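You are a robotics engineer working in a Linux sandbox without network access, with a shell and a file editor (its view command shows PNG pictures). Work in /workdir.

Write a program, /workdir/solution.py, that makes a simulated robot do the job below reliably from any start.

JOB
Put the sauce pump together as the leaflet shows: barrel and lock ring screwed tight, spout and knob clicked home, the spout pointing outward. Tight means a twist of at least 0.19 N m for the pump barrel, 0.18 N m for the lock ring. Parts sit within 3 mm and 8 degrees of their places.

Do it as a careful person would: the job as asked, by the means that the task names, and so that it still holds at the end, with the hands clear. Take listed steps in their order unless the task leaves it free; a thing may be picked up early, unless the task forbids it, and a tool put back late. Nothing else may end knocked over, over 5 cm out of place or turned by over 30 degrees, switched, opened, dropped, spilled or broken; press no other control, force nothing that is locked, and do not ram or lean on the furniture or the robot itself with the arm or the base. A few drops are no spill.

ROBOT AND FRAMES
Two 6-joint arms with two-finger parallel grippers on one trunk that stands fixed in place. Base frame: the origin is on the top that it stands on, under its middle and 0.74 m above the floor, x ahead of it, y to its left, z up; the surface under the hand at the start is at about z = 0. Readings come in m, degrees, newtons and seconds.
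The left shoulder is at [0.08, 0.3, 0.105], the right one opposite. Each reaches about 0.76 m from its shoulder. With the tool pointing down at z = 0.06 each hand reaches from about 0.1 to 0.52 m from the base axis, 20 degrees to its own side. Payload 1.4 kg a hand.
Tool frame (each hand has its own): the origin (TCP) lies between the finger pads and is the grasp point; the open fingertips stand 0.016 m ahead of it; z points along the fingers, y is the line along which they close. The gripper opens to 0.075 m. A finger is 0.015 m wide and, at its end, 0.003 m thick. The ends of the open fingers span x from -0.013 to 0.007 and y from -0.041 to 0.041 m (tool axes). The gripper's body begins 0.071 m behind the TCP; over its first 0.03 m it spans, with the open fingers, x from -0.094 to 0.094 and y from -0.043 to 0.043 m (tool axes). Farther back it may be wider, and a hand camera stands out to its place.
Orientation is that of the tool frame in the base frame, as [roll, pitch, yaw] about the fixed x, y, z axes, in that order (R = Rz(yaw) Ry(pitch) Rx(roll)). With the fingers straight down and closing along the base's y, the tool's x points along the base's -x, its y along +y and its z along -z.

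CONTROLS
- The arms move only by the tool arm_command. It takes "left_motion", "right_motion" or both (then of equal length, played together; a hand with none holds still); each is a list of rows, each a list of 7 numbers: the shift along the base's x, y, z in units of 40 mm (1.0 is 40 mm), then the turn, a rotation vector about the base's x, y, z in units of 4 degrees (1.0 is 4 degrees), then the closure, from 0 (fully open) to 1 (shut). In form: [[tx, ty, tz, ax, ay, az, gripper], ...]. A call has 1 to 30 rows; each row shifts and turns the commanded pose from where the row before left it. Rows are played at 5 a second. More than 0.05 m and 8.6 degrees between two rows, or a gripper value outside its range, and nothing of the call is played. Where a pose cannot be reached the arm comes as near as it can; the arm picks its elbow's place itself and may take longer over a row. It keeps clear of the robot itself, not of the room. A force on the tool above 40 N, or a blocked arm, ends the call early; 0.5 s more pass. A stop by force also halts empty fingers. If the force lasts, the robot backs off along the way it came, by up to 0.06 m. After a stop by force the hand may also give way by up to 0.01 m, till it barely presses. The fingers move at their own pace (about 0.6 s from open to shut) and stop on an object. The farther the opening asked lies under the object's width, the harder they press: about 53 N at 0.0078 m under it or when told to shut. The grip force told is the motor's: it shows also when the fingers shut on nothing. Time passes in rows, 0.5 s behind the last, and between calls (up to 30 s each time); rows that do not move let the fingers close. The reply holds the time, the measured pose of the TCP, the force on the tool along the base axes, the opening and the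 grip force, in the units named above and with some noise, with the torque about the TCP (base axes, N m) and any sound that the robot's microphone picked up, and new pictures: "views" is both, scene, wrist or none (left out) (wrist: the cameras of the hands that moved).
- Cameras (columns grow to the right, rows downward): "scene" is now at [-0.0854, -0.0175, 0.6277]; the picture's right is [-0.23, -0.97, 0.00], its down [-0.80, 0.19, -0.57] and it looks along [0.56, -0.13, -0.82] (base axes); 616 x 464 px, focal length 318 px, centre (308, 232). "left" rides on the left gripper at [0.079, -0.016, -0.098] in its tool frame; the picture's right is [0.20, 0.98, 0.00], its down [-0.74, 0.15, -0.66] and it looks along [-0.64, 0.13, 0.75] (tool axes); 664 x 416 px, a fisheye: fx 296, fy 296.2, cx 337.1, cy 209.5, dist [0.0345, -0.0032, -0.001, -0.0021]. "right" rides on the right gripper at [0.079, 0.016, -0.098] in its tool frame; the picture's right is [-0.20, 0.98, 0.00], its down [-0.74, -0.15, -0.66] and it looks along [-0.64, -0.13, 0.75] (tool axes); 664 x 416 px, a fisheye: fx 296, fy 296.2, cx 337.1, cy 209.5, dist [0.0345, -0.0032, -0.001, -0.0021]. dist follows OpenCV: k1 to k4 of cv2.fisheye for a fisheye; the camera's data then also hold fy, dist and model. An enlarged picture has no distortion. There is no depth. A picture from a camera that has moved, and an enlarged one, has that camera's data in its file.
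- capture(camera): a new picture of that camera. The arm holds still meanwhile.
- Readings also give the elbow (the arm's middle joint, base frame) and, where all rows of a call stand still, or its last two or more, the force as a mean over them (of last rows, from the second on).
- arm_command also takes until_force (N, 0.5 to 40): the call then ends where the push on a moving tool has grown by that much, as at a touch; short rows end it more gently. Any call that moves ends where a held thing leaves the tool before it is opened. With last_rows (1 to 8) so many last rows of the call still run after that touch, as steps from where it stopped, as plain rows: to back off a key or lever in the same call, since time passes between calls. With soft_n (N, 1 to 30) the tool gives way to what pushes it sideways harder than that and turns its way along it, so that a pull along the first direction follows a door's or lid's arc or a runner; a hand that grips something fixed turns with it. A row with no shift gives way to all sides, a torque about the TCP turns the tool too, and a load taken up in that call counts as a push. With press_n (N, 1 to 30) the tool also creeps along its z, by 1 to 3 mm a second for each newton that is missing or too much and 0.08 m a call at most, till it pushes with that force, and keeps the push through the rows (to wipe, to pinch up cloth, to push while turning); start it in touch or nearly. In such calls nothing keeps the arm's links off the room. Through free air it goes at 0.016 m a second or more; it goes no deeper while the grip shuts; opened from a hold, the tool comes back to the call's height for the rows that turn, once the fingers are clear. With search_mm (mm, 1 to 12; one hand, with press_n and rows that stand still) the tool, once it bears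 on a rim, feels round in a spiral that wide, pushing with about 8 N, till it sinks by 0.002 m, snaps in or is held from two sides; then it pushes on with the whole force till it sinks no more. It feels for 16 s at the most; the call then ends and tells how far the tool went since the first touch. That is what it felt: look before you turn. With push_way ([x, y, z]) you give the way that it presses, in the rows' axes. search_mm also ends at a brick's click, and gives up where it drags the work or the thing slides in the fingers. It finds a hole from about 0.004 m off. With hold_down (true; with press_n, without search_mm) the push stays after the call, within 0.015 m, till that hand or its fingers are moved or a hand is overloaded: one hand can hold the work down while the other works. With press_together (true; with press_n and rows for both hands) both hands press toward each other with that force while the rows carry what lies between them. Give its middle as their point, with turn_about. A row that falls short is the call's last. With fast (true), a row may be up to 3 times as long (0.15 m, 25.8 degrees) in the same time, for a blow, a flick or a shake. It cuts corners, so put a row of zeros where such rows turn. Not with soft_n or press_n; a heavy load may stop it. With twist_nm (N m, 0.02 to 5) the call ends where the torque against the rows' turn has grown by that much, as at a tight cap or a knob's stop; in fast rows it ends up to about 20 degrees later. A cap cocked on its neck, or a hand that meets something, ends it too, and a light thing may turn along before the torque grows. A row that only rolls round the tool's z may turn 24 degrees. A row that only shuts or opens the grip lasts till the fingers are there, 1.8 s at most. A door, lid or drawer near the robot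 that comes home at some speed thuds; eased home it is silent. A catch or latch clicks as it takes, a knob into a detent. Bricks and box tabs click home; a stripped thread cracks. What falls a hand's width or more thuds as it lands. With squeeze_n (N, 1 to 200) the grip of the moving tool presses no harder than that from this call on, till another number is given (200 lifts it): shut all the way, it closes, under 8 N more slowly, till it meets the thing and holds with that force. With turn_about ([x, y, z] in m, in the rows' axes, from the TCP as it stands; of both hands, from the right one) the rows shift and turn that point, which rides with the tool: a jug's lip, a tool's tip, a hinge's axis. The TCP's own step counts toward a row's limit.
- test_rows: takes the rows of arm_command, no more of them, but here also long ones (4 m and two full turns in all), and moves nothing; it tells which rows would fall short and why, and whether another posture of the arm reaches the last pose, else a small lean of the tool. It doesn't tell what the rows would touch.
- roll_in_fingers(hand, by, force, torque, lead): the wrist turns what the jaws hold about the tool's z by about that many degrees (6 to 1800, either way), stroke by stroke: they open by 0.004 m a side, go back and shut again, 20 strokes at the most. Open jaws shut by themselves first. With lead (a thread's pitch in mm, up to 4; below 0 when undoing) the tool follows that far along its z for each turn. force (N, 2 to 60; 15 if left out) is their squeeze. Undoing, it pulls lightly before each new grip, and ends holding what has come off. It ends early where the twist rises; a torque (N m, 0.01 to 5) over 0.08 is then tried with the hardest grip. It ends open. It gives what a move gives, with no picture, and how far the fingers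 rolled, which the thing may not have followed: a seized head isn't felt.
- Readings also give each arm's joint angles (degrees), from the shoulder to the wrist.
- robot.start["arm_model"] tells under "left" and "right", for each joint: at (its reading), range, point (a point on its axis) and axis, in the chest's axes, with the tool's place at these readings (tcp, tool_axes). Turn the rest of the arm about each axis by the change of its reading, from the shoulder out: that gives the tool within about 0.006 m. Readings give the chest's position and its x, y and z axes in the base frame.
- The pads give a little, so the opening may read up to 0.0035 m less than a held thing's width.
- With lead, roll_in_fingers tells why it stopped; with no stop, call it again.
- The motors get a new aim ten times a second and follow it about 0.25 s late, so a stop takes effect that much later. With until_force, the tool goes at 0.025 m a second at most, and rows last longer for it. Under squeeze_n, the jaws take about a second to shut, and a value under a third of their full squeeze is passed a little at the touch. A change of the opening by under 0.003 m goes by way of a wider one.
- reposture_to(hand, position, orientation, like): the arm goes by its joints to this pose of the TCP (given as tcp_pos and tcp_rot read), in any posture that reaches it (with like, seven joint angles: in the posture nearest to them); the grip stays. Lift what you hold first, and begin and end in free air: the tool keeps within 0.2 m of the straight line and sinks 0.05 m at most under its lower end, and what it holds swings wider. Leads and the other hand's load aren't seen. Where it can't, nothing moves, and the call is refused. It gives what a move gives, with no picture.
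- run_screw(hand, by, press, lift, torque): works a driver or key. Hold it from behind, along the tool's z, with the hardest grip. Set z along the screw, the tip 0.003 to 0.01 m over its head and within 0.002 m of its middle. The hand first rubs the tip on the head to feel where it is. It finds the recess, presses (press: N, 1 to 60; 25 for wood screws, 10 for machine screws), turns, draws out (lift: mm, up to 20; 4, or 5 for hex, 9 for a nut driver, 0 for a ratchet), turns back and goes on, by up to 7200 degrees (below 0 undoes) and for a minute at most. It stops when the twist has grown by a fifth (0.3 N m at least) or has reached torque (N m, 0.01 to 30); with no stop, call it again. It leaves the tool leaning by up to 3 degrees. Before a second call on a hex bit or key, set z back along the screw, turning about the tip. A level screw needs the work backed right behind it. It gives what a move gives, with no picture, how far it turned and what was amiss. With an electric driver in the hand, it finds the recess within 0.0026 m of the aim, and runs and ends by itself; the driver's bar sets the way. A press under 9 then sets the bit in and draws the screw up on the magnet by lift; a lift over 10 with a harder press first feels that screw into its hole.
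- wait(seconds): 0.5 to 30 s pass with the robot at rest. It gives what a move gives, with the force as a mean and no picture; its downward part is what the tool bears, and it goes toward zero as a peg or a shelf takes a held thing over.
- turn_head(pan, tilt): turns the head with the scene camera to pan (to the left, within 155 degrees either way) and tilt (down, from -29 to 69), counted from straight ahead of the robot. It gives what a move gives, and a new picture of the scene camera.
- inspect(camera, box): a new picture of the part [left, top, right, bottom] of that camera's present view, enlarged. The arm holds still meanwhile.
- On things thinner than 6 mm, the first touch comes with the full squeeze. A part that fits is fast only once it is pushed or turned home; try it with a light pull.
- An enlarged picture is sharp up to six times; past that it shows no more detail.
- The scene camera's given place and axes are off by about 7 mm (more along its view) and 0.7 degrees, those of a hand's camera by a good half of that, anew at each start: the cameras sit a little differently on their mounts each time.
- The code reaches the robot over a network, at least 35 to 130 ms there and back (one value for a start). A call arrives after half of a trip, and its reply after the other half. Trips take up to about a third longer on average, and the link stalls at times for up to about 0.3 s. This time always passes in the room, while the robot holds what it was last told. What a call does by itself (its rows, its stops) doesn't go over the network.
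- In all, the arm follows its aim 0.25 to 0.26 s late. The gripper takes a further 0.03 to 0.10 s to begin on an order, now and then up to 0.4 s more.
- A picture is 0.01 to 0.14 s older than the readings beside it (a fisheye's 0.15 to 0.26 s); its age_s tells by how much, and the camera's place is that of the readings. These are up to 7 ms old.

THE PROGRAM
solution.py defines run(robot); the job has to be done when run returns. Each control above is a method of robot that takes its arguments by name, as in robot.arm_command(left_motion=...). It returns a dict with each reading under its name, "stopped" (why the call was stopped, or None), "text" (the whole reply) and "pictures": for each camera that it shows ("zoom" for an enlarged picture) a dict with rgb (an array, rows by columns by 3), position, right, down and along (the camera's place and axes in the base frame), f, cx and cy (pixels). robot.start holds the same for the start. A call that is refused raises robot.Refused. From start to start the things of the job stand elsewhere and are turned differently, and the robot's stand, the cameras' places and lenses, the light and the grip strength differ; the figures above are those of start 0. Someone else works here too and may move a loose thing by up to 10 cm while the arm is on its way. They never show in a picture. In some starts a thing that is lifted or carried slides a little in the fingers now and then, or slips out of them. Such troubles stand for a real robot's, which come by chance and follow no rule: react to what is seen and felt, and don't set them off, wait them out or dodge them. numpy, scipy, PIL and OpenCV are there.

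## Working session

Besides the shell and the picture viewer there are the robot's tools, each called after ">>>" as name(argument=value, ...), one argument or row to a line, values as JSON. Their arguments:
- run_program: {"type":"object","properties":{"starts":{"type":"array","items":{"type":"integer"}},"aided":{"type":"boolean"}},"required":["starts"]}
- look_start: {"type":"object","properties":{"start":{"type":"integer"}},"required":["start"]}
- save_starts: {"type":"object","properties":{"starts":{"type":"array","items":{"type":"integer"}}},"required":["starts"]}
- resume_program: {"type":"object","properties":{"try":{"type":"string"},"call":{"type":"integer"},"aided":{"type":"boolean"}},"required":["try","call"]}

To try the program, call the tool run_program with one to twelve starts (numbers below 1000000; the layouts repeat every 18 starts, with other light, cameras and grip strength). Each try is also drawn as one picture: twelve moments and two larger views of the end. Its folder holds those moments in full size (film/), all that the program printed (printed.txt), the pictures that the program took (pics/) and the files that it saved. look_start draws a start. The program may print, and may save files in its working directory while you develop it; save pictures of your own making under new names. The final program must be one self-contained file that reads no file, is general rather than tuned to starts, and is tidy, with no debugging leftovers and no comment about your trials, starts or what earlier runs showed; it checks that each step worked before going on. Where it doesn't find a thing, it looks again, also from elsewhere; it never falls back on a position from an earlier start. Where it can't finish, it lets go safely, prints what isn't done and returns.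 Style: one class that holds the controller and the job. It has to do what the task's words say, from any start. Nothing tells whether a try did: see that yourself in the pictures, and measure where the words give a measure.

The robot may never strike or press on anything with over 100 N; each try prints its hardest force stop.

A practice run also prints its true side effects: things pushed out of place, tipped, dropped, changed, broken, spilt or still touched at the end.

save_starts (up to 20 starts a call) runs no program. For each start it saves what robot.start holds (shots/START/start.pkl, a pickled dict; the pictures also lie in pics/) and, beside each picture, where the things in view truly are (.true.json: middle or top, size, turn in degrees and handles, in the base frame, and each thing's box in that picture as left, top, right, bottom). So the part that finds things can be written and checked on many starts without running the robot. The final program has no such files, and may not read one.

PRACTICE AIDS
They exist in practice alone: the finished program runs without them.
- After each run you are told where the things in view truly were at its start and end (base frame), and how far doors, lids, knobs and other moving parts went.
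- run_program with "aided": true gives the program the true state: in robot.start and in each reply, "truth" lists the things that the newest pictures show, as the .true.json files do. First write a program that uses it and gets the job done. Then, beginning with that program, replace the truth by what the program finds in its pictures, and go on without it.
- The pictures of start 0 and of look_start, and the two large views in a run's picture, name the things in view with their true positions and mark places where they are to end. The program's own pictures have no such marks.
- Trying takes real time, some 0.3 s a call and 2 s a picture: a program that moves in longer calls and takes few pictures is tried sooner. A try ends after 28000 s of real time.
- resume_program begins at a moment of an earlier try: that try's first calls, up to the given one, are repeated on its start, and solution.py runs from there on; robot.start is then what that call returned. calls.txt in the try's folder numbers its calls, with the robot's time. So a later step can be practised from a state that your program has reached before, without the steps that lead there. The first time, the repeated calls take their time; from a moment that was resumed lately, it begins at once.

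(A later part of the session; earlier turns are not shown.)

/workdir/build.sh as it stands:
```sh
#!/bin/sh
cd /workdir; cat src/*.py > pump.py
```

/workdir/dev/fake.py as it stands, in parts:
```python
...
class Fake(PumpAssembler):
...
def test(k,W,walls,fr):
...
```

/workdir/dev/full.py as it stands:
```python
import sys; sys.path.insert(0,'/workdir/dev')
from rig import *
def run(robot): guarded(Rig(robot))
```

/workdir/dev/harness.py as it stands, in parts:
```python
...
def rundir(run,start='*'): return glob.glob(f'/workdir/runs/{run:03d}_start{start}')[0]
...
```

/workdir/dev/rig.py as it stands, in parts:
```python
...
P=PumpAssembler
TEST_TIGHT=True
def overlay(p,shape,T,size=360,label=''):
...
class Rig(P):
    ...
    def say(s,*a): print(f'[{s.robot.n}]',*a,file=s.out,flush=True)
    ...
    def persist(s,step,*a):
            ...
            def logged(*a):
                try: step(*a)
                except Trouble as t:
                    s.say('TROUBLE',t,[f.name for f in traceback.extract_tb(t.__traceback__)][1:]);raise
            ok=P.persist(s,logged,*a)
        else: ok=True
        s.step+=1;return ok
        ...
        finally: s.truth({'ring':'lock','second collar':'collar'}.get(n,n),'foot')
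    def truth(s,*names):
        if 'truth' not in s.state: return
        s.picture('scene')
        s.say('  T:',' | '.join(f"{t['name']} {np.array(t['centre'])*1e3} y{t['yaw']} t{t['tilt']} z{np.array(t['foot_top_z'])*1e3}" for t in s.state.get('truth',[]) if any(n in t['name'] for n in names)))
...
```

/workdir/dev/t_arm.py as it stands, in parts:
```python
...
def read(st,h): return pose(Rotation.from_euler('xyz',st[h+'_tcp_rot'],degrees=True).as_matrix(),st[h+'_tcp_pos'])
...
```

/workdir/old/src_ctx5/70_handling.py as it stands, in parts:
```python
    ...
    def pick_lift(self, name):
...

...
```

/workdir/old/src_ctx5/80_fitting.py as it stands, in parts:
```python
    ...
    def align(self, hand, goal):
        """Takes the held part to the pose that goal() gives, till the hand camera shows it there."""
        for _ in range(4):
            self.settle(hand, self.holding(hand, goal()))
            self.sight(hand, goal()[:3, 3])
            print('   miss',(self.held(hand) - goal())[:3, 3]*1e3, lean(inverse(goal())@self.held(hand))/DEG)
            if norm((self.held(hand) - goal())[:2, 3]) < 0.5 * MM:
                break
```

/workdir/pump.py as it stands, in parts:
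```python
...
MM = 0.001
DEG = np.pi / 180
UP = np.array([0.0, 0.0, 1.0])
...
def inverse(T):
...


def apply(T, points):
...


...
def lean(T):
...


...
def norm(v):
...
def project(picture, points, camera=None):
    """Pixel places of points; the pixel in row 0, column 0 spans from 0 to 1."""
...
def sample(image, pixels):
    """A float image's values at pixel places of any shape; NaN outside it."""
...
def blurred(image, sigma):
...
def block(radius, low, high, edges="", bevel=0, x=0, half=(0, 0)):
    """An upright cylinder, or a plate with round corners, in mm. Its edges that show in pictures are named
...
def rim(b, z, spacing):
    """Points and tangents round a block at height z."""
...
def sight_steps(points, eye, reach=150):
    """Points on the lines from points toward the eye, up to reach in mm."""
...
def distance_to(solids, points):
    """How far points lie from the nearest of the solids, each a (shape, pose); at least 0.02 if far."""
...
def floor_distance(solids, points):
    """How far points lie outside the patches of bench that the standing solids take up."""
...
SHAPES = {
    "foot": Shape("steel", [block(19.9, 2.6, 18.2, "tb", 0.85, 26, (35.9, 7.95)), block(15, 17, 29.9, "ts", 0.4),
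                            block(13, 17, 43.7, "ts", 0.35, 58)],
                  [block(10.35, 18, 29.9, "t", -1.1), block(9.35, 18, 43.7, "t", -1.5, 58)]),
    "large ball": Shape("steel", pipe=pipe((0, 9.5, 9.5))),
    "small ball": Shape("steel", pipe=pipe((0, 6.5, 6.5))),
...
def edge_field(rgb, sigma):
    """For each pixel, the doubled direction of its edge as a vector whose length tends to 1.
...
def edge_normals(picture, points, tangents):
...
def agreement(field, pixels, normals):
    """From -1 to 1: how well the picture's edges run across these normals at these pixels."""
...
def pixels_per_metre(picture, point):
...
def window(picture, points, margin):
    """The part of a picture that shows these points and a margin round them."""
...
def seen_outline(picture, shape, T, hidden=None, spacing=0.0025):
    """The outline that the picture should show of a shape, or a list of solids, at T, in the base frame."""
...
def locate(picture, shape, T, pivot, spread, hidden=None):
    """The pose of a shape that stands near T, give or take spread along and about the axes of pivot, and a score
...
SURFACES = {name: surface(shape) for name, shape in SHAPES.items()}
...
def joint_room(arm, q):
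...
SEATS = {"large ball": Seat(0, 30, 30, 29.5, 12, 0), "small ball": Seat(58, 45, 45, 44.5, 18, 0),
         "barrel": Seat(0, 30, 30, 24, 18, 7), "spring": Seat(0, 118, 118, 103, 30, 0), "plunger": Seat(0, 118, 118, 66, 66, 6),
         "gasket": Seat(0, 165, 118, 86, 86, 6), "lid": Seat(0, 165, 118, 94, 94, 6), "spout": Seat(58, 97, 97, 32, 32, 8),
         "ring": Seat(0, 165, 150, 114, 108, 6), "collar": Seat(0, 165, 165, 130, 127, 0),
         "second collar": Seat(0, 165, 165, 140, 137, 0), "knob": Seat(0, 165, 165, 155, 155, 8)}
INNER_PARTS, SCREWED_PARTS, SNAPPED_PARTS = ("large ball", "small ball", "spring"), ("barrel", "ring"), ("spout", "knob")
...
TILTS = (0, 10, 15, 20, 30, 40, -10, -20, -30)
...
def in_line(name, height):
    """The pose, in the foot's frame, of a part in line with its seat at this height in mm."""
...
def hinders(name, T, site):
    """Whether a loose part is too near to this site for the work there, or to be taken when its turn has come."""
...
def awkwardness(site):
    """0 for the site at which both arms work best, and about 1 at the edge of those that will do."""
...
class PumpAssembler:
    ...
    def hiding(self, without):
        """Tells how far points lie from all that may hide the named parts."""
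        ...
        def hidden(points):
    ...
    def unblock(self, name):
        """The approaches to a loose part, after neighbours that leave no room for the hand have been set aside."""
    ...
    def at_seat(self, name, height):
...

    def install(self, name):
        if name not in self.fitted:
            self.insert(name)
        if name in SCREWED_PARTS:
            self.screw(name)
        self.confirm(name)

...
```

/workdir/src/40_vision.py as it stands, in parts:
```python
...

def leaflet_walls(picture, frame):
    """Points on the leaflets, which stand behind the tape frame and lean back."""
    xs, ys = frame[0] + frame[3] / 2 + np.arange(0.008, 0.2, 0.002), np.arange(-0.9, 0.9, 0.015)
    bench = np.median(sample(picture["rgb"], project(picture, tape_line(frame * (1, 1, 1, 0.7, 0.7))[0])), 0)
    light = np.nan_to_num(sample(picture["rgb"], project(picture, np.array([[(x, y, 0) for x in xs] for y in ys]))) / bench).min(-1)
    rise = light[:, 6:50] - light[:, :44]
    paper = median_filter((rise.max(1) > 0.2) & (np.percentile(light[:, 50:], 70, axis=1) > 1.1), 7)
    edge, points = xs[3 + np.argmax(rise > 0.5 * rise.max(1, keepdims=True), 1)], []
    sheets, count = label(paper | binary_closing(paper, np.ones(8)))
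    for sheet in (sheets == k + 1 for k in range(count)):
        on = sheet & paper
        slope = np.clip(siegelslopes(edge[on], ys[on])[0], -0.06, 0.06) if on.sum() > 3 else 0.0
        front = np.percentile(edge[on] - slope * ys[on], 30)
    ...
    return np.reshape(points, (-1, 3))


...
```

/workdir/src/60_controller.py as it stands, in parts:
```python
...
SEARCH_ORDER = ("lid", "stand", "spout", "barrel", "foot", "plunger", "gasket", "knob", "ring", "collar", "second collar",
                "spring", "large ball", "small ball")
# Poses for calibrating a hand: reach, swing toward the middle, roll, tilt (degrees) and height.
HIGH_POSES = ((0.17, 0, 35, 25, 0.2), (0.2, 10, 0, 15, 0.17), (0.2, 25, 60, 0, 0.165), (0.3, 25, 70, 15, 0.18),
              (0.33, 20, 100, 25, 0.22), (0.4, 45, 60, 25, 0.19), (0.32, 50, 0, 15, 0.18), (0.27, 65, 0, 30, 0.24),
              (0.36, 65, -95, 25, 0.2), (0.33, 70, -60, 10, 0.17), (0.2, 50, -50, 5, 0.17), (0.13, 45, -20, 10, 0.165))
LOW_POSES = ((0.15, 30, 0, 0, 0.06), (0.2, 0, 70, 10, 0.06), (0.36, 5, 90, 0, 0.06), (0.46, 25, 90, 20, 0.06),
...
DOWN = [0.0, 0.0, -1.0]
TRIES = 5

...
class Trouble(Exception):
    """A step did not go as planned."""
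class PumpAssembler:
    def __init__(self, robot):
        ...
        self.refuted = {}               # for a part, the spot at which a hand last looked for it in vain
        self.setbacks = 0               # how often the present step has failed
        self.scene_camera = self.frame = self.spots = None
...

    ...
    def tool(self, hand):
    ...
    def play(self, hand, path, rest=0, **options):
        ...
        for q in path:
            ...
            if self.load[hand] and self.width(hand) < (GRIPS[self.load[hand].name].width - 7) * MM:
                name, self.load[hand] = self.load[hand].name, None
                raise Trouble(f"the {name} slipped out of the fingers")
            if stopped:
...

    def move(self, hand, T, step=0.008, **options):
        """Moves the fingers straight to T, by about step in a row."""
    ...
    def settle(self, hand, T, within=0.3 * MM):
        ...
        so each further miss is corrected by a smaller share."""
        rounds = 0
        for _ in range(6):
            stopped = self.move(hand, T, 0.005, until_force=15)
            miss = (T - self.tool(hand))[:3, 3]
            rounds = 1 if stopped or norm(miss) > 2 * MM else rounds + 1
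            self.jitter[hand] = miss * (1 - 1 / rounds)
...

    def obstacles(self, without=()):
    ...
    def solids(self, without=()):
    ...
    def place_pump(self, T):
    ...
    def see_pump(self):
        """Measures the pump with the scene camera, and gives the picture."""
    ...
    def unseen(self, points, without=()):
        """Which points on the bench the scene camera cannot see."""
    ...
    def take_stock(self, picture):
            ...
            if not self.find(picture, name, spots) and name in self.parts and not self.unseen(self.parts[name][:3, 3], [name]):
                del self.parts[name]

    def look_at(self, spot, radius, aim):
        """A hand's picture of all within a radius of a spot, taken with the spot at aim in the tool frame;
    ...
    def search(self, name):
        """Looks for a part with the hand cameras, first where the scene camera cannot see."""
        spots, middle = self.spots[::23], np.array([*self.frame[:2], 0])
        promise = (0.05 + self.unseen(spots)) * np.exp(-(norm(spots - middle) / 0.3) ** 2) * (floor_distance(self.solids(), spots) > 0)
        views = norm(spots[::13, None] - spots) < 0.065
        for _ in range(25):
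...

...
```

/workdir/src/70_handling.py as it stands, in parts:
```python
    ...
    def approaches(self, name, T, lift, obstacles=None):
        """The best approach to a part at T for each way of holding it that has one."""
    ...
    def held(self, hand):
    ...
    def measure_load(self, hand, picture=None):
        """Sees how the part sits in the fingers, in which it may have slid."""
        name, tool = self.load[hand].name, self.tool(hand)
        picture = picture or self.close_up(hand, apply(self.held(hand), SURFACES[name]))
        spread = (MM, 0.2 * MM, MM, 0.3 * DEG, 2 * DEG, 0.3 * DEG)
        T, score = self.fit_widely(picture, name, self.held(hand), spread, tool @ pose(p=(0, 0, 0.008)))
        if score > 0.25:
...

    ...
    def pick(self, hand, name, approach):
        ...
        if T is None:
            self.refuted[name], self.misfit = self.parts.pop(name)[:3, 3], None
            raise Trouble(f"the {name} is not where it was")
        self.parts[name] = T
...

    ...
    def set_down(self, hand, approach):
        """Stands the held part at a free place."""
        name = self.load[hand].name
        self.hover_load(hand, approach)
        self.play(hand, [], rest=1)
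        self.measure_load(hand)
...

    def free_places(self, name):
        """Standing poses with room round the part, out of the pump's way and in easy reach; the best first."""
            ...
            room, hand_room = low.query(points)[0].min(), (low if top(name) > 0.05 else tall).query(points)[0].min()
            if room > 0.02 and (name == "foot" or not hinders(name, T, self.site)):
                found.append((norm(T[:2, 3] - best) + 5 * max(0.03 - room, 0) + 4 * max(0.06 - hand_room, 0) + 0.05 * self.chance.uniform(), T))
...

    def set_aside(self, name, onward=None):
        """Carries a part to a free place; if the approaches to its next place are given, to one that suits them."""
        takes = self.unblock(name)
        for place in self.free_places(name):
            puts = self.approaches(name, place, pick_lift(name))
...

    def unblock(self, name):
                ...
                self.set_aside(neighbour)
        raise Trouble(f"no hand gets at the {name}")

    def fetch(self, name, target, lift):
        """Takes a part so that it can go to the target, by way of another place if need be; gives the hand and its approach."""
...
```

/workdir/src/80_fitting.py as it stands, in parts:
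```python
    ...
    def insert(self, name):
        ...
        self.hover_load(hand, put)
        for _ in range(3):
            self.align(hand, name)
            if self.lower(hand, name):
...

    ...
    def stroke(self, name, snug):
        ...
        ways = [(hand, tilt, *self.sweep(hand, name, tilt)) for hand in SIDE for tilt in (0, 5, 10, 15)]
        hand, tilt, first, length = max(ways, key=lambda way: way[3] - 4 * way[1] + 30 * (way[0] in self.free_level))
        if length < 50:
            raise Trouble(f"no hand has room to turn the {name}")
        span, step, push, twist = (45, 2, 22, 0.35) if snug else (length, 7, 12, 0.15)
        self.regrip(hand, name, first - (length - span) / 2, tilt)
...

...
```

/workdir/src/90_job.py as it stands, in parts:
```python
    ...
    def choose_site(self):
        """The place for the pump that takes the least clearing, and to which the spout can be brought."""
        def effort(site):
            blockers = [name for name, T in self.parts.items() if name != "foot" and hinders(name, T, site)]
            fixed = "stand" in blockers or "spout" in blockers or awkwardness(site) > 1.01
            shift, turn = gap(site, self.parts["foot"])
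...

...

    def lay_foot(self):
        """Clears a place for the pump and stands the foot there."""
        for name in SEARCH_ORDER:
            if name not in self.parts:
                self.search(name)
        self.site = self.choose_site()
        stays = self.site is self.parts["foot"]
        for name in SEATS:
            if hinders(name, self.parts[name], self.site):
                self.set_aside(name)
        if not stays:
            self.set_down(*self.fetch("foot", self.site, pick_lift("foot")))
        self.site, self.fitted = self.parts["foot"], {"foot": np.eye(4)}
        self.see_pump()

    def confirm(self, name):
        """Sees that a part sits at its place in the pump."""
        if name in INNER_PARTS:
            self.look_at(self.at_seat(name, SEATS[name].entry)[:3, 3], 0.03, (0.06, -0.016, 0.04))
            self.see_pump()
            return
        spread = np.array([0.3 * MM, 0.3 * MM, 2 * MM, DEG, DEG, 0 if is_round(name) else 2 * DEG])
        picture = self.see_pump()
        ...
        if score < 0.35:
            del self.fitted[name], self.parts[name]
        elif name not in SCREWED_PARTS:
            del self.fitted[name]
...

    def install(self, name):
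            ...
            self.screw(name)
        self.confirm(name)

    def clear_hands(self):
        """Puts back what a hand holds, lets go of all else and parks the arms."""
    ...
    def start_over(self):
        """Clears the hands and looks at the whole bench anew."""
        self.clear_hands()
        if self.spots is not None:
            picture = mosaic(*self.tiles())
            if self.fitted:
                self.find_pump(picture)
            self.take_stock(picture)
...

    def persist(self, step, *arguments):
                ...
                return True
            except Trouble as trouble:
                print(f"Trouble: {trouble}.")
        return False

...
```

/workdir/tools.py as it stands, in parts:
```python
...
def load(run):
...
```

```bash
cd /workdir && python3 - <<'E'
def sub(f,a,b,n=1):
    s=open('src/'+f).read();assert s.count(a)>=1,(f,a);assert n==0 or s.count(a)==n,(f,a,s.count(a));open('src/'+f,'w').write(s.replace(a,b))
C='60_controller.py';H='70_handling.py';F='80_fitting.py';J='90_job.py'
sub(C,'(0.2, 25, 60, 0, 0.165)','(0.2, 25, 60, 8, 0.165)');sub(C,'(0.2, 50, -50, 5, 0.17), (0.13, 45, -20, 10, 0.165)','(0.2, 50, -50, 10, 0.17), (0.13, 45, -20, 15, 0.165)')
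sub(C,'TRIES = 5','TRIES = 7')
sub(C,'''        self.setbacks = 0 ''','''        self.last_seen = {}             # for a part that is lost, where it was last
        self.setbacks = 0 ''')
sub(C,'''                name, self.load[hand] = self.load[hand].name, None
''','''                name = self.load[hand].name
                self.last_seen[name], self.load[hand] = self.held(hand)[:3, 3], None
''')
sub(C,'''        rounds = 0
        for _ in range(6):
            stopped = self.move(hand, T, 0.005, until_force=15)
            miss = (T - self.tool(hand))[:3, 3]
''','''        rounds = stops = 0
        for _ in range(6):
            stopped = self.move(hand, T, 0.005, until_force=15)
            miss, stops = (T - self.tool(hand))[:3, 3], stops + bool(stopped)
            if stops == 2:
                break
''')
sub(C,'''                del self.parts[name]

    def look_at''','''                self.last_seen[name] = self.parts.pop(name)[:3, 3]

    def look_at''')
sub(C,'''        """Looks for a part with the hand cameras, first where the scene camera cannot see."""
        spots, middle = self.spots[::23], np.array([*self.frame[:2], 0])
        promise = (0.05 + self.unseen(spots)) * np.exp(-(norm(spots - middle) / 0.3) ** 2) * (floor_distance(self.solids(), spots) > 0)
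''','''        """Looks for a part with the hand cameras, first near its last place and where the scene camera cannot see."""
        spots = self.spots[::23]
        near = np.exp(-(norm(spots - self.last_seen.get(name, UP) * (1, 1, 0)) / 0.08) ** 2) * (name in self.last_seen)
        promise = (0.05 + self.unseen(spots) + 0.5 * near) * (np.exp(-(norm(spots[:, :2] - self.frame[:2]) / 0.3) ** 2) + 3 * near)
        promise *= floor_distance(self.solids(), spots) > 0
''')
sub(H,'''        name, tool = self.load[hand].name, self.tool(hand)
        picture =''','''        name, tool = self.load[hand].name, self.tool(hand)
        if not SHAPES[name].blocks:
            return
        picture =''')
sub(H,'"""Sees how the part sits in the fingers, in which it may have slid."""','"""Sees how the part sits in the fingers, in which it may have slid; a ball finds its seat anyway."""')
sub(H,'''            self.refuted[name], self.misfit = self.parts.pop(name)[:3, 3], None
''','''            self.refuted[name] = self.last_seen[name] = self.parts.pop(name)[:3, 3]
            self.misfit = None
''')
sub(H,'def free_places(self, name):','def free_places(self, name, avoid):')
sub(H,'''            if room > 0.02 and (name == "foot" or not hinders(name, T, self.site)):''','''            if room > 0.02 and norm(points - avoid[:2]).min() > 0.1 and (name == "foot" or not hinders(name, T, self.site)):''')
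sub(H,'''    def set_aside(self, name, onward=None):
        """Carries a part to a free place; if the approaches to its next place are given, to one that suits them."""''','''    def set_aside(self, name, onward=None, avoid=np.ones(3)):
        """Carries a part to a free place away from the spot to avoid; if the approaches to its next place are given,
        to one that suits them."""''')
sub(H,'self.free_places(name):','self.free_places(name, avoid):')
s=open('src/'+H).read();a=s.index('        for _ in range(3):\n            takes = self.takes(name)');b=s.index('        raise Trouble(f"no hand gets at')
s=s[:a]+'''        for _ in range(4):
            takes, T = self.takes(name), self.parts[name]
            if takes:
                return takes
            loose = [part for part in self.parts if part not in (name, "stand", "spout", *self.fitted)]
            loose.sort(key=lambda part: norm(apply(self.parts[part], SURFACES[part]) - T[:3, 3] - UP * 0.05).min())
            blockers = next((loose[:count] for count in range(1, 6)
                             if self.approaches(name, T, pick_lift(name), self.obstacles([name, *loose[:count]]))), [])
            neighbour = next((part for part in blockers[::-1] if self.takes(part)), None)
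            if neighbour is None:
                break
            self.set_aside(neighbour, avoid=T[:3, 3])
'''+s[b:];open('src/'+H,'w').write(s)
sub(F,'''        hand, tilt, first, length = max(ways, key=lambda way: way[3] - 4 * way[1] + 30 * (way[0] in self.free_level))
        if length < 50:
            raise Trouble(f"no hand has room to turn the {name}")
''','''        ways = [way for way in ways if way[3] >= 50]
        if not ways:
            raise Trouble(f"no hand has room to turn the {name}")
        hand, tilt, first, length = max(ways, key=lambda way: way[3] - 4 * way[1] + 30 * (way[0] in self.free_level)
                                        + 30 * self.setbacks * self.chance.uniform())
''')
sub(J,'''if name != "foot" and hinders(name, T, site)]
            fixed = "stand" in blockers or "spout" in blockers or awkwardness(site) > 1.01''','''if name not in ("foot", *self.fitted) and hinders(name, T, site)]
            fixed = "stand" in blockers or "spout" in blockers or awkwardness(site) > 1.1''')
s=open('src/'+J).read();a=s.index('    def lay_foot');b=s.index('    def confirm')
s=s[:a]+'''    def lay_foot(self):
        """Clears a place for the pump and stands the foot there. Once the barrel is in, the pump stays where it is."""
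        for name in SEARCH_ORDER:
            if name not in self.parts:
                self.search(name)
        self.site = self.parts["foot"] if "barrel" in self.fitted else self.choose_site()
        stays = self.site is self.parts["foot"]
        for name in SEATS:
            if name not in ("spout", self.misfit, *self.fitted) and hinders(name, self.parts[name], self.site):
                self.set_aside(name)
        if not stays:
            self.parts = {name: T for name, T in self.parts.items() if name == "foot" or name not in self.fitted}
            self.set_down(*self.fetch("foot", self.site, pick_lift("foot")))
        self.site, self.fitted["foot"] = self.parts["foot"], np.eye(4)
        self.place_pump(self.site)
        self.see_pump()

'''+s[b:];open('src/'+J,'w').write(s)
E
./build.sh; cat dev/t_inner.py; cat tools.py | head -30
```

```text
import sys,re
sys.path[:0]=['/workdir','/workdir/dev']
from pump import *
from harness import *
ims=[]
for start in (0,3,4):
    L=load(36,start);cp={m[1]:int(m[0]) for m in re.findall(r'\[(\d+)\] ## checkpoint (\w+)',open(L['dir']+'/log.txt').read())}
    row=[]
    for nm in ('large_ball','small_ball','barrel','spring','plunger'):
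        e=[e for e in L['log'] if e['n']<=cp[nm] and e['name']=='inspect' and e['args']['camera']=='scene'][-1]
        p=picture(L,e);X=L['extra'][e['n']];p['pose']=X['pose']
        c=project(p,apply(X['site'],(0.026,0,0.03) if nm in('large_ball','small_ball','barrel') else (0,0,0.118)));k=pixels_per_metre(p,X['site'][:3,3])*(0.06 if nm in('large_ball','small_ball','barrel') else 0.035)
        a=140/k;row.append(cv2.warpAffine(p['rgb'],np.array([[a,0,140-c[0]*a],[0,a,140-c[1]*a]]),(280,280),flags=cv2.INTER_CUBIC))
    ims.append(np.hstack(row))
cv2.imwrite('tmp/a.png',np.vstack(ims).clip(0,255)[...,::-1])
import sys, numpy as np
from PIL import Image, ImageDraw
def montage(files, out, cols=3, scale=1.0, labels=True):
    ims=[Image.open(f).convert('RGB') if isinstance(f,str) else Image.fromarray(f) for f in files]
    if scale!=1: ims=[i.resize((int(i.width*scale),int(i.height*scale)),Image.LANCZOS) for i in ims]
    w=max(i.width for i in ims);h=max(i.height for i in ims)
    rows=(len(ims)+cols-1)//cols
    M=Image.new('RGB',(w*cols,h*rows))
    for k,i in enumerate(ims):
        if labels and isinstance(files[k],str):
            d=ImageDraw.Draw(i); d.text((3,3),'/'.join(files[k].split('/')[-3:]),fill=(255,255,0))
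        M.paste(i,((k%cols)*w,(k//cols)*h))
    M.save(out)
if __name__=='__main__':
    montage(sys.argv[4:],sys.argv[1],int(sys.argv[2]),float(sys.argv[3]))
def load(run):
    import pickle,glob
    d=glob.glob(f'/workdir/runs/{run:03d}_*')[0]
    return pickle.load(open(d+'/log.pkl','rb'))
def pics(L,prefix=''):
    return [(e['tag'],list(e['reply']['pictures'].values())[0],e['state']) for e in L['log'] if e['reply'].get('pictures') and e['tag'].startswith(prefix)]
```

```bash
cd /workdir && python3 - <<'E'
def sub(f,a,b,n=1):
    s=open('src/'+f).read();assert s.count(a)>=1,(f,a);assert n==0 or s.count(a)==n,(f,a,s.count(a));open('src/'+f,'w').write(s.replace(a,b))
J='90_job.py'
sub(J,'''        for name in SEATS:
            if name not in ("spout", self.misfit, *self.fitted) and hinders(name, self.parts[name], self.site):
''','''        due, *later = [name for name in SEATS if name not in self.fitted] or [None]
        for name in later if stays else [due, *later]:
            if name != "spout" and hinders(name, self.parts[name], self.site):
''')
sub(J,'''    def install(self, name):
''','''    def install(self, name):
        if self.setbacks:
            self.lay_foot()
''')
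E
./build.sh; cat > dev/t_inner2.py <<'E'
import sys,re
sys.path[:0]=['/workdir','/workdir/dev']
from pump import *
from harness import *
def samples(run,starts):
    for start in starts:
        L=load(run,start);step=None;seen={}
        for l in open(L['dir']+'/log.txt'):
            m=re.match(r'\[(\d+)\] ## checkpoint (\w+)',l)
            if m: step=m[2].replace('_',' ')
            m=re.match(r'\[(\d+)\]   LOOK .* 0.03 from',l)
            if m:
                n=int(m[1]);e=L['log'][n-1];p=picture(L,e);X=L['extra'][n];p['pose']=X['pose']
                yield start,step,n,p,X,step in X['fitted']
if __name__=='__main__':
    rows={}
    for start,step,n,p,X,full in samples(37,map(int,sys.argv[1:])):
        at=apply(X['parts']['foot']@in_line(step,SEATS[step].entry),(0,0,0))
        c=project(p,at);a=100/(pixels_per_metre(p,at)*0.02)
        im=cv2.warpAffine(p['rgb'],np.array([[a,0,100-c[0]*a],[0,a,100-c[1]*a]]),(200,200),flags=cv2.INTER_CUBIC)
        rows.setdefault(start,{})[step,full]=im
    cv2.imwrite('tmp/a.png',np.vstack([np.hstack([r.get((s,f),np.zeros((200,200,3))) for s in INNER_PARTS for f in(False,True)]) for r in rows.values()]).clip(0,255)[...,::-1])
E
rm -f tmp/a.png; python3 dev/t_inner2.py 6 7 9 11 12
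```

```text
[ WARN:0@0.984] global loadsave.cpp:1063 imwrite_ Unsupported depth image for selected encoder is fallbacked to CV_8U.
```

View /workdir/tmp/a.png

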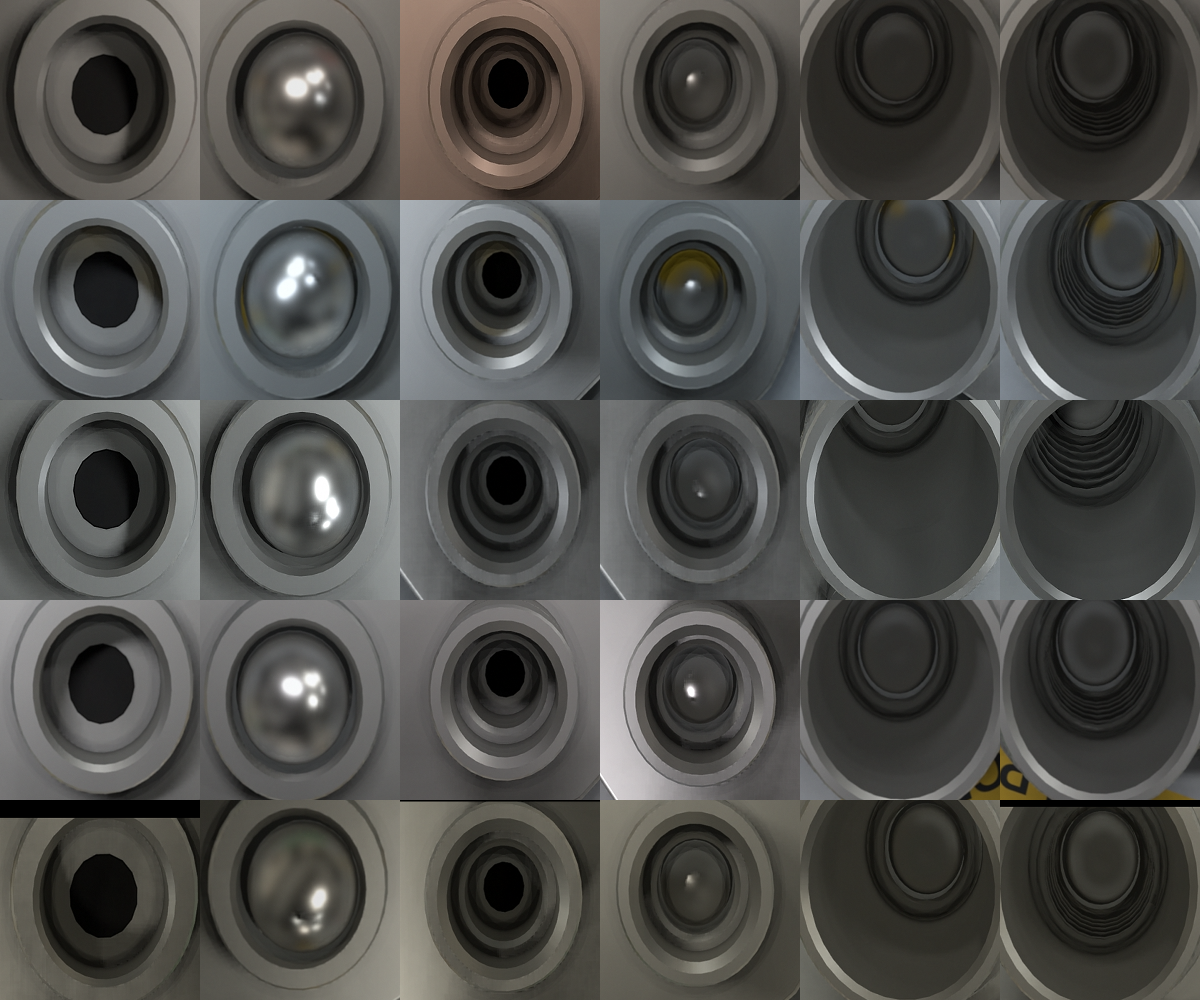

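```bash
cd /workdir && cat > dev/t_inner3.py <<'E'
from t_inner2 import *
out={}
for start,step,n,p,X,full in samples(37,(6,7,8,9,11,12,13,16,17)):
    foot=X['parts']['foot'];T=foot@in_line(step,SEATS[step].home)
    solids=[(SHAPES[k],X['parts'][k]) for k in X['fitted'] if k not in INNER_PARTS]
    if step=='spring':
        r=[locate(p,SHAPES[step],T,T,np.array([.5*MM,.5*MM,.5*MM,0,0,90*DEG]),lambda q:distance_to(solids,q))[1]]
        pts,tan=seen_outline(p,[(Shape('',[block(13,0,h,'t')],[block(12.9,0,h)]),np.eye(4)) for h in (35,)],T,lambda q:distance_to(solids,q))
        E=blurred(edge_field(p['rgb'],1.5),1)
        P=[rim(block(13,0,0),z,0.002) for z in np.arange(12,34,1)*MM];pts=apply(T,np.vstack([a for a,b in P]));tan=np.vstack([b for a,b in P])@T[:3,:3].T
        k=distance_to(solids,sight_steps(pts,p['pose'][:3,3])).min(1)>0.3*MM
        r+=[agreement(E,*edge_normals(p,pts[k],tan[k])).mean(),k.mean()]
    else:
        grey=p['rgb'].mean(-1)
        disc=np.vstack([rim(block(r,0,0),0,0.001)[0] for r in(0.5,1.5,2.5)])
        top_=sample(grey,project(p,apply(foot@in_line(step,SEATS[step].entry),rim(block(12,0,0),0,0.002)[0])))
        r=[np.median(sample(grey,project(p,apply(T,disc+UP*z))))/np.nanmedian(top_) for z in (0.002,)]
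    out.setdefault((step,full),[]).append('/'.join(f'{x:.2f}' for x in r))
for k,v in sorted(out.items()): print(k,' '.join(v))
E
cd dev; python3 t_inner3.py
```

```text
('large ball', False) 0.23 0.23 1.02 0.24 0.22 0.25 0.09 0.18 0.19 0.19
('large ball', True) 2.33 1.71 1.28 0.76 2.22 0.75 2.23 0.69 1.29
('small ball', False) 0.00 0.01 0.00 0.01 0.00 0.00 0.01 0.01 0.00 0.00 0.01
('small ball', True) 0.59 0.56 0.54 0.60 0.53 0.61 0.69 0.87 0.58
('spring', False) 0.40/0.37/1.00 0.31/0.35/0.75 0.28/0.31/0.78 0.16/0.21/0.48 0.31/0.37/1.00 0.40/0.39/1.00 0.34/0.37/1.00 0.40/0.43/1.00 0.34/0.40/1.00 0.34/0.41/0.75
('spring', True) 0.43/0.47/1.00 0.49/0.50/0.87 0.54/0.61/0.81 0.53/0.56/0.48 0.38/0.49/1.00 0.48/0.41/1.00 0.43/0.43/1.00 0.36/0.41/1.00 0.49/0.50/0.83
```

```bash
cd /workdir && cat > dev/t_inner3.py <<'E'
from t_inner2 import *
out={}
def coil_lines(picture,T,hidden):
    eye=apply(inverse(T),picture['pose'][:3,3])
    points,tangents=(np.vstack(c) for c in zip(*(rim(block(13,0,0),z*MM,0.002) for z in range(10,35))))
    below=points+(points-eye)*(points[:,2:]-5*MM)/(eye[2]-points[:,2:])
    keep=(norm(below[:,:2])>15.3*MM)&(hidden(sight_steps(apply(T,points),picture['pose'][:3,3])).min(1)>MM)
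    return agreement(blurred(edge_field(picture['rgb'],1.5),1),*edge_normals(picture,apply(T,points[keep]),tangents[keep]@T[:3,:3].T)).mean(),keep.sum()
for start,step,n,p,X,full in samples(37,(6,7,8,9,11,12,13,16,17)):
    foot=X['parts']['foot'];T=foot@in_line(step,SEATS[step].home)
    solids=[(SHAPES[k],X['parts'][k]) for k in X['fitted'] if k not in INNER_PARTS]
    if step=='spring':
        e=apply(inverse(T),p['pose'][:3,3])
        r=[*coil_lines(p,T,lambda q:distance_to(solids,q)),np.arctan2(norm(e[:2]),e[2]-0.088)/DEG]
        out.setdefault((step,full),[]).append('%.2f/%d/%.0f'%tuple(r))
for k,v in sorted(out.items()): print(k,' '.join(v))
E
cd dev; python3 t_inner3.py
```

```text
('spring', False) 0.48/131/7 0.09/166/9 0.08/166/9 0.14/211/17 0.11/142/7 0.24/136/7 0.10/152/8 0.55/123/6 0.16/117/6 0.13/174/10
('spring', True) 0.57/136/7 0.67/153/8 0.69/163/9 0.64/213/17 0.62/141/7 0.52/110/5 0.51/118/6 0.53/125/6 0.65/159/9
```

```bash
cd /workdir && python3 - <<'E'
def sub(f,a,b,n=1):
    s=open('src/'+f).read();assert s.count(a)>=1,(f,a);assert n==0 or s.count(a)==n,(f,a,s.count(a));open('src/'+f,'w').write(s.replace(a,b))
J='90_job.py';V='40_vision.py'
sub(V,'''def leaflet_walls(''','''def port_is_covered(picture, T, depth):
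    """Whether a ball hides the black port of its seat, which is at T, by depth under the rim of its bore."""
    port = np.vstack([rim(block(radius, 0, 0), 2 * MM, MM)[0] for radius in (0.5, 1.5, 2.5)])
    inner, outer = (np.nanmedian(sample(picture["rgb"], project(picture, apply(T, points))))
                    for points in (port, rim(block(12, 0, 0), depth, 2 * MM)[0]))
    return inner > 0.38 * outer


def coils_show(picture, T, hidden):
    """Whether the coils of a spring at T show against the smooth wall of the barrel."""
    eye = apply(inverse(T), picture["pose"][:3, 3])
    points, tangents = (np.vstack(column) for column in zip(*(rim(block(13, 0, 0), z * MM, 2 * MM) for z in range(18, 35))))
    behind = points + (points - eye) * (points[:, 2:] - 8 * MM) / (eye[2] - points[:, 2:])
    points, tangents = apply(T, points), tangents @ T[:3, :3].T
    seen = (norm(behind[:, :2]) > SHAPES["barrel"].bores[0].radius) & (hidden(sight_steps(points, apply(T, eye))).min(1) > MM)
    edges = blurred(edge_field(picture["rgb"], 1.5), 1)
    return seen.any() and agreement(edges, *edge_normals(picture, points[seen], tangents[seen])).mean() > 0.3


def leaflet_walls(''')
sub(J,'''    def confirm(self, name):
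        """Sees that a part sits at its place in the pump."""
        if name in INNER_PARTS:
            self.look_at(self.at_seat(name, SEATS[name].entry)[:3, 3], 0.03, (0.06, -0.016, 0.04))
            self.see_pump()
            return
''','''    def confirm_inside(self, name):
        """Looks into a bore to see that a ball or the spring lies in it."""
        for _ in range(3):
            mouth, T = self.at_seat(name, SEATS[name].entry)[:3, 3], self.parts[name]
            picture = self.look_at(mouth, 0.03, (0.052, -0.016, 0.04))
            inside = picture is None or (coils_show(picture, T, self.hiding(INNER_PARTS)) if name == "spring"
                                         else port_is_covered(picture, T, mouth[2] - T[2, 3]))
            self.see_pump()
            if inside:
                return
        self.last_seen[name] = self.parts.pop(name)[:3, 3]
        del self.fitted[name]
        raise Trouble(f"the {name} is not in the pump")

    def confirm(self, name):
        """Sees that a part sits at its place on the pump."""
''')
sub(J,'''            del self.fitted[name], self.parts[name]
        elif''','''            self.last_seen[name] = self.parts.pop(name)[:3, 3]
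            del self.fitted[name]
        elif''')
sub(J,'''        self.confirm(name)

''','''        (self.confirm_inside if name in INNER_PARTS else self.confirm)(name)

''')
sub(J,'''            except Trouble as trouble:
                print(f"Trouble: {trouble}.")
        return False''','''            except Exception as trouble:
                print(f"Trouble: {trouble}.")
        return False''')
sub(J,'''        try:
            self.clear_hands()
        except Trouble as trouble:
            print(f"The arms are not parked: {trouble}.")
        print("Not done: " + ", ".join(step[0] for step in steps) + "." if steps else "The pump is put together.")''','''        undone = [step[0] for step in steps] + ([] if self.persist(self.clear_hands) else ["clearing the hands"])
        print(f"Not done: {', '.join(undone)}." if undone else "The pump is put together.")''')
s=open('dev/rig.py').read()
s=s.replace('TEST_TIGHT=True','TEST_TIGHT=False')
s=s.replace('''extract_tb(t.__traceback__)][1:]);raise
''','''extract_tb(t.__traceback__)][1:]);raise
                except Exception: s.say('CRASH');traceback.print_exc(file=sys.stdout);traceback.print_exc(file=s.out);raise
''')
s=s.replace('''    def truth(s''','''    def confirm_inside(s,n):
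        try: P.confirm_inside(s,n)
        finally: s.truth(n,'foot')
    def start_over(s):
        try: P.start_over(s)
        except Trouble as t: s.say('TROUBLE in start_over',t,[f.name for f in traceback.extract_tb(t.__traceback__)][1:]);raise
        except Exception: s.say('CRASH');traceback.print_exc(file=sys.stdout);traceback.print_exc(file=s.out);raise
    def truth(s''')
open('dev/rig.py','w').write(s)
E
./build.sh; cat dev/fake.py; cat > dev/t_inner3.py <<'E'
from t_inner2 import *
out={}
for start,step,n,p,X,full in samples(int(sys.argv[1]),map(int,sys.argv[2:])):
    foot=X['parts']['foot'];T=foot@in_line(step,SEATS[step].home)
    solids=[(SHAPES[k],X['parts'][k]) for k in X['fitted'] if k not in INNER_PARTS]
    r=coils_show(p,T,lambda q:distance_to(solids,q)) if step=='spring' else port_is_covered(p,T,(SEATS[step].entry-SEATS[step].home)*MM)
    out.setdefault((step,full),[]).append(str(int(r)))
for k,v in sorted(out.items()): print(k,' '.join(v))
E
cd dev; python3 t_inner3.py 37 6 7 8 9 11 12 13 16 17
```

```text
"""offline planning test: kinematic stand-in for the robot"""
import sys,time,pickle;sys.path[:0]=['/workdir','/workdir/dev']
from pump import *
np.set_printoptions(precision=2,suppress=True,linewidth=220)
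class R: start={'stopped':None};Refused=KeyError
class Fake(PumpAssembler):
    def __init__(s,W,walls,fr):
        PumpAssembler.__init__(s,R);s.q={h:PARKED[h].copy() for h in SIDE};s.parts=dict(W);s.frame=fr;s.log=[];s.rows=0
        s.surroundings=np.vstack([FIXTURE_POINTS,walls,next_kit(fr)]);s.name=None
    def reading(s,h): return link_frames(h,s.q[h])[-1]
    def width(s,h): return s.opening[h] or GRIPS[s.name].width*MM
    def play(s,h,path,rest=0,**o):
        s.rows+=len(path)
        for q in path:
            if joint_room(q)<-.3*DEG: s.log.append(f'!limit {s.name} {q/DEG}');break
        if path: s.q[h]=path[-1]
        s.state={'stopped':'twist' if 'twist_nm' in o and s.fitted[s.name][2,3]<SEATS[s.name].home*MM+.3*MM else None}
    def measure(s,h,n,T): return T
    def measure_load(s,*a): pass
    def view_work(s,*a): pass
    def fit(s,p,n,T,*a): return T,1
    def fit_pump(s,*a): s.place_pump(s.site)
    def see_pump(s):
        for h in SIDE: s.park(h)
        s.place_pump(s.site)
    def close_up(s,h,*a): return h
    def confirm(s,n):
        if n in INNER_PARTS: s.log[-1]+=' look:'+str(s.look_at(s.at_seat(n,SEATS[n].entry)[:3,3],0.03,(0.06,-0.016,0.04)))[0]
        s.see_pump()
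    def search(s,n):
        s.parts[n]=standing(.45,.25);s.log.append('search '+n)
    def pick(s,h,n,a):
        s.name=n;s.log.append(f'{n[:8]}:{h[0]}{180-lean(a.tool)/DEG:.0f}/{a.merit:.1f}');PumpAssembler.pick(s,h,n,a)
    def hover_load(s,h,a):
        s.log[-1]+=f'>{a.merit:.1f}';PumpAssembler.hover_load(s,h,a)
    def set_down(s,h,a):
        PumpAssembler.set_down(s,h,a);s.log[-1]+=f' ASIDE{a.place[:2,3]}'
    def sweep(s,h,n,t):
        r=PumpAssembler.sweep(s,h,n,t);s.best=max(s.best,r[1]);return r
    def screw(s,n):
        s.name=n;s.best=0;PumpAssembler.screw(s,n);s.log.append(f'screw{s.best}')
def test(k,W,walls,fr):
    j=Fake(W,walls,fr);t=time.process_time()
    try:
        j.lay_foot();j.log.append(f'SITE{j.site[:2,3]}{heading(j.site)/DEG:.0f}')
        for n in SEATS: j.install(n)
    except Trouble as e: j.log.append(f'TROUBLE {e}')
    print(k,f'cpu{time.process_time()-t:.0f} rows{j.rows}',' | '.join(j.log),flush=True)
if __name__=='__main__':
    for k in sys.argv[1:]: test(k,*pickle.load(open(f'/workdir/tmp/world{k}.pkl','rb')))
('large ball', False) 0 0 1 0 0 0 0 0 0 0
('large ball', True) 1 1 1 1 1 1 1 1 1
('small ball', False) 0 0 0 0 0 0 0 0 0 0 0
('small ball', True) 1 1 1 1 1 1 1 1 1
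('spring', False) 1 0 0 0 0 0 0 1 0 0
('spring', True) 1 1 1 1 1 1 1 1 1
```

```bash
cd /workdir && python3 - <<'E'
s=open('dev/fake.py').read()
s=s.replace('joint_room(q)','joint_room(s.arms[h],q)')
s=s.replace('''    def confirm(s,n):
        if n in INNER_PARTS: s.log[-1]+=' look:'+str(s.look_at(s.at_seat(n,SEATS[n].entry)[:3,3],0.03,(0.06,-0.016,0.04)))[0]
        s.see_pump()''','''    def confirm(s,n): s.see_pump()
    def confirm_inside(s,n):
        h=s.look_at(s.at_seat(n,SEATS[n].entry)[:3,3],0.03,(0.052,-0.016,0.04));s.log[-1]+=' look:'+(h and f'{h[0]}{180-lean(s.tool(h))/DEG:.0f}' or 'NONE')
        s.see_pump()''')
s=s.replace('''def test(k,W,walls,fr):
    j=Fake(W,walls,fr);t=time.process_time()''','''def test(k,W,walls,fr,arms=None):
    j=Fake(W,walls,fr);t=time.process_time()
    if arms: j.arms=arms;j.surroundings=walls''')
s=s.replace('''    for k in sys.argv[1:]: test(k,*pickle.load(open(f'/workdir/tmp/world{k}.pkl','rb')))''','''    from harness import rundir
    for k in sys.argv[1:]:
        if '/' in k:
            st=pickle.load(open(rundir(*map(int,k.split('/')))+'/cp_lay_foot.pkl','rb'))[1];test(k,st['parts'],st['surroundings'],st['frame'],st['arms'])
        else: test(k,*pickle.load(open(f'/workdir/tmp/world{k}.pkl','rb')))''')
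open('dev/fake.py','w').write(s)
E
cd dev; (python3 fake.py 37/15 37/8 37/13 > ../tmp/f1.txt 2>&1 &  python3 fake.py 10 37/11 37/9 > ../tmp/f2.txt 2>&1; wait); cat ../tmp/f1.txt ../tmp/f2.txt
```

```text
37/15 cpu39 rows3063 search second collar | foot:r0/3.0>2.6 ASIDE[0.22 0.  ] | SITE[0.22 0.  ]90 | large ba:r20/2.6>1.5 look:r0 | small ba:r0/3.0>1.6 look:r0 | barrel:l10/3.0>2.9 | screw180 | spring:l15/3.0>2.5 look:r0 | plunger:l20/3.0>2.7 | gasket:r10/3.0>1.0 | lid:r30/1.8>0.7 | spout:r28/3.0>2.8 | ring:r20/3.0>2.5 | screw180 | collar:r15/3.0>1.8 | second c:l20/3.0>2.1 | knob:r20/3.0>2.9
37/8 cpu53 rows3398 search small ball | collar:r0/3.0>2.9 ASIDE[ 0.24 -0.18] | foot:l0/2.9>2.9 ASIDE[0.33 0.15] | foot:r40/2.3>2.7 ASIDE[ 0.2  -0.04] | SITE[ 0.2  -0.04]90 | ring:r0/2.8>2.9 ASIDE[ 0.21 -0.24] | large ba:r0/2.9>1.8 look:r0 | small ba:l0/2.9>1.8 look:l0 | barrel:l10/3.0>2.9 | screw180 | spring:r15/3.0>2.5 look:r0 | plunger:r20/3.0>2.7 | gasket:r20/3.0>1.9 | lid:l15/2.4>1.2 | spout:r28/3.0>2.8 | ring:r20/2.7>2.5 | screw170 | collar:r20/2.9>2.1 | second c:r20/3.0>2.1 | knob:l30/2.3>2.8
37/13 cpu35 rows3024 foot:r0/2.8>2.8 ASIDE[0.28 0.  ] | SITE[0.28 0.  ]110 | large ba:r0/3.0>1.8 look:r0 | small ba:l0/3.0>1.9 look:l0 | barrel:l15/2.8>3.0 | screw180 | spring:l20/2.9>2.5 look:r10 | plunger:l30/3.0>3.0 | gasket:r20/2.6>1.8 | lid:r20/3.0>2.0 | spout:r28/2.8>2.3 | ring:r20/3.0>2.5 | screw160 | collar:r20/2.8>2.1 | second c:r20/3.0>2.1 | knob:r30/2.9>2.8
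10 cpu57 rows3386 barrel:l10/3.0>3.0 ASIDE[0.33 0.18] | foot:r0/1.9>1.9 ASIDE[ 0.27 -0.27] | foot:r10/2.7>3.0 ASIDE[0.16 0.06] | SITE[0.16 0.06]70 | large ba:l15/2.8>1.8 look:l0 | small ba:r15/3.0>1.9 look:r0 | barrel:l10/3.0>2.8 | screw180 | spring:l15/2.9>2.4 look:l10 | plunger:l30/2.7>3.0 | gasket:l20/2.8>1.7 | lid:r30/1.5>1.8 | spout:r28/2.8>3.0 | ring:r30/2.7>1.1 | screw150 | collar:l30/3.0>2.1 | second c:l20/3.0>1.9 | knob:r30/2.7>2.8
37/11 cpu38 rows3102 foot:l0/2.8>3.0 ASIDE[ 0.16 -0.04] | SITE[ 0.16 -0.04]110 | large ba:r0/2.5>1.8 look:r0 | small ba:l0/2.9>1.9 look:l0 | barrel:l15/3.0>3.0 | screw180 | spring:l15/3.0>2.6 look:l0 | plunger:r20/3.0>2.9 | gasket:l20/3.0>1.9 | lid:l20/2.4>1.6 | spout:r18/2.8>2.4 | ring:r15/2.5>2.4 | screw180 | collar:r15/3.0>2.0 | second c:r10/2.8>1.6 | knob:r20/3.0>2.9
37/9 cpu40 rows3098 foot:r0/2.9>2.9 ASIDE[0.22 0.  ] | SITE[0.22 0.  ]90 | large ba:r0/2.9>1.8 look:r0 | small ba:l0/2.9>1.8 look:l0 | barrel:l10/3.0>2.9 | screw180 | spring:r10/2.4>1.5 look:r0 | plunger:l20/3.0>2.7 | gasket:l20/3.0>1.9 | lid:l20/2.3>0.8 | spout:r28/2.9>2.8 | ring:r20/2.7>2.5 | screw170 | collar:r20/3.0>2.1 | second c:l20/2.9>2.1 | knob:r20/3.0>2.8
```

```bash
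cd /workdir && cp dev/full.py solution.py
```

```text
(no output)
```

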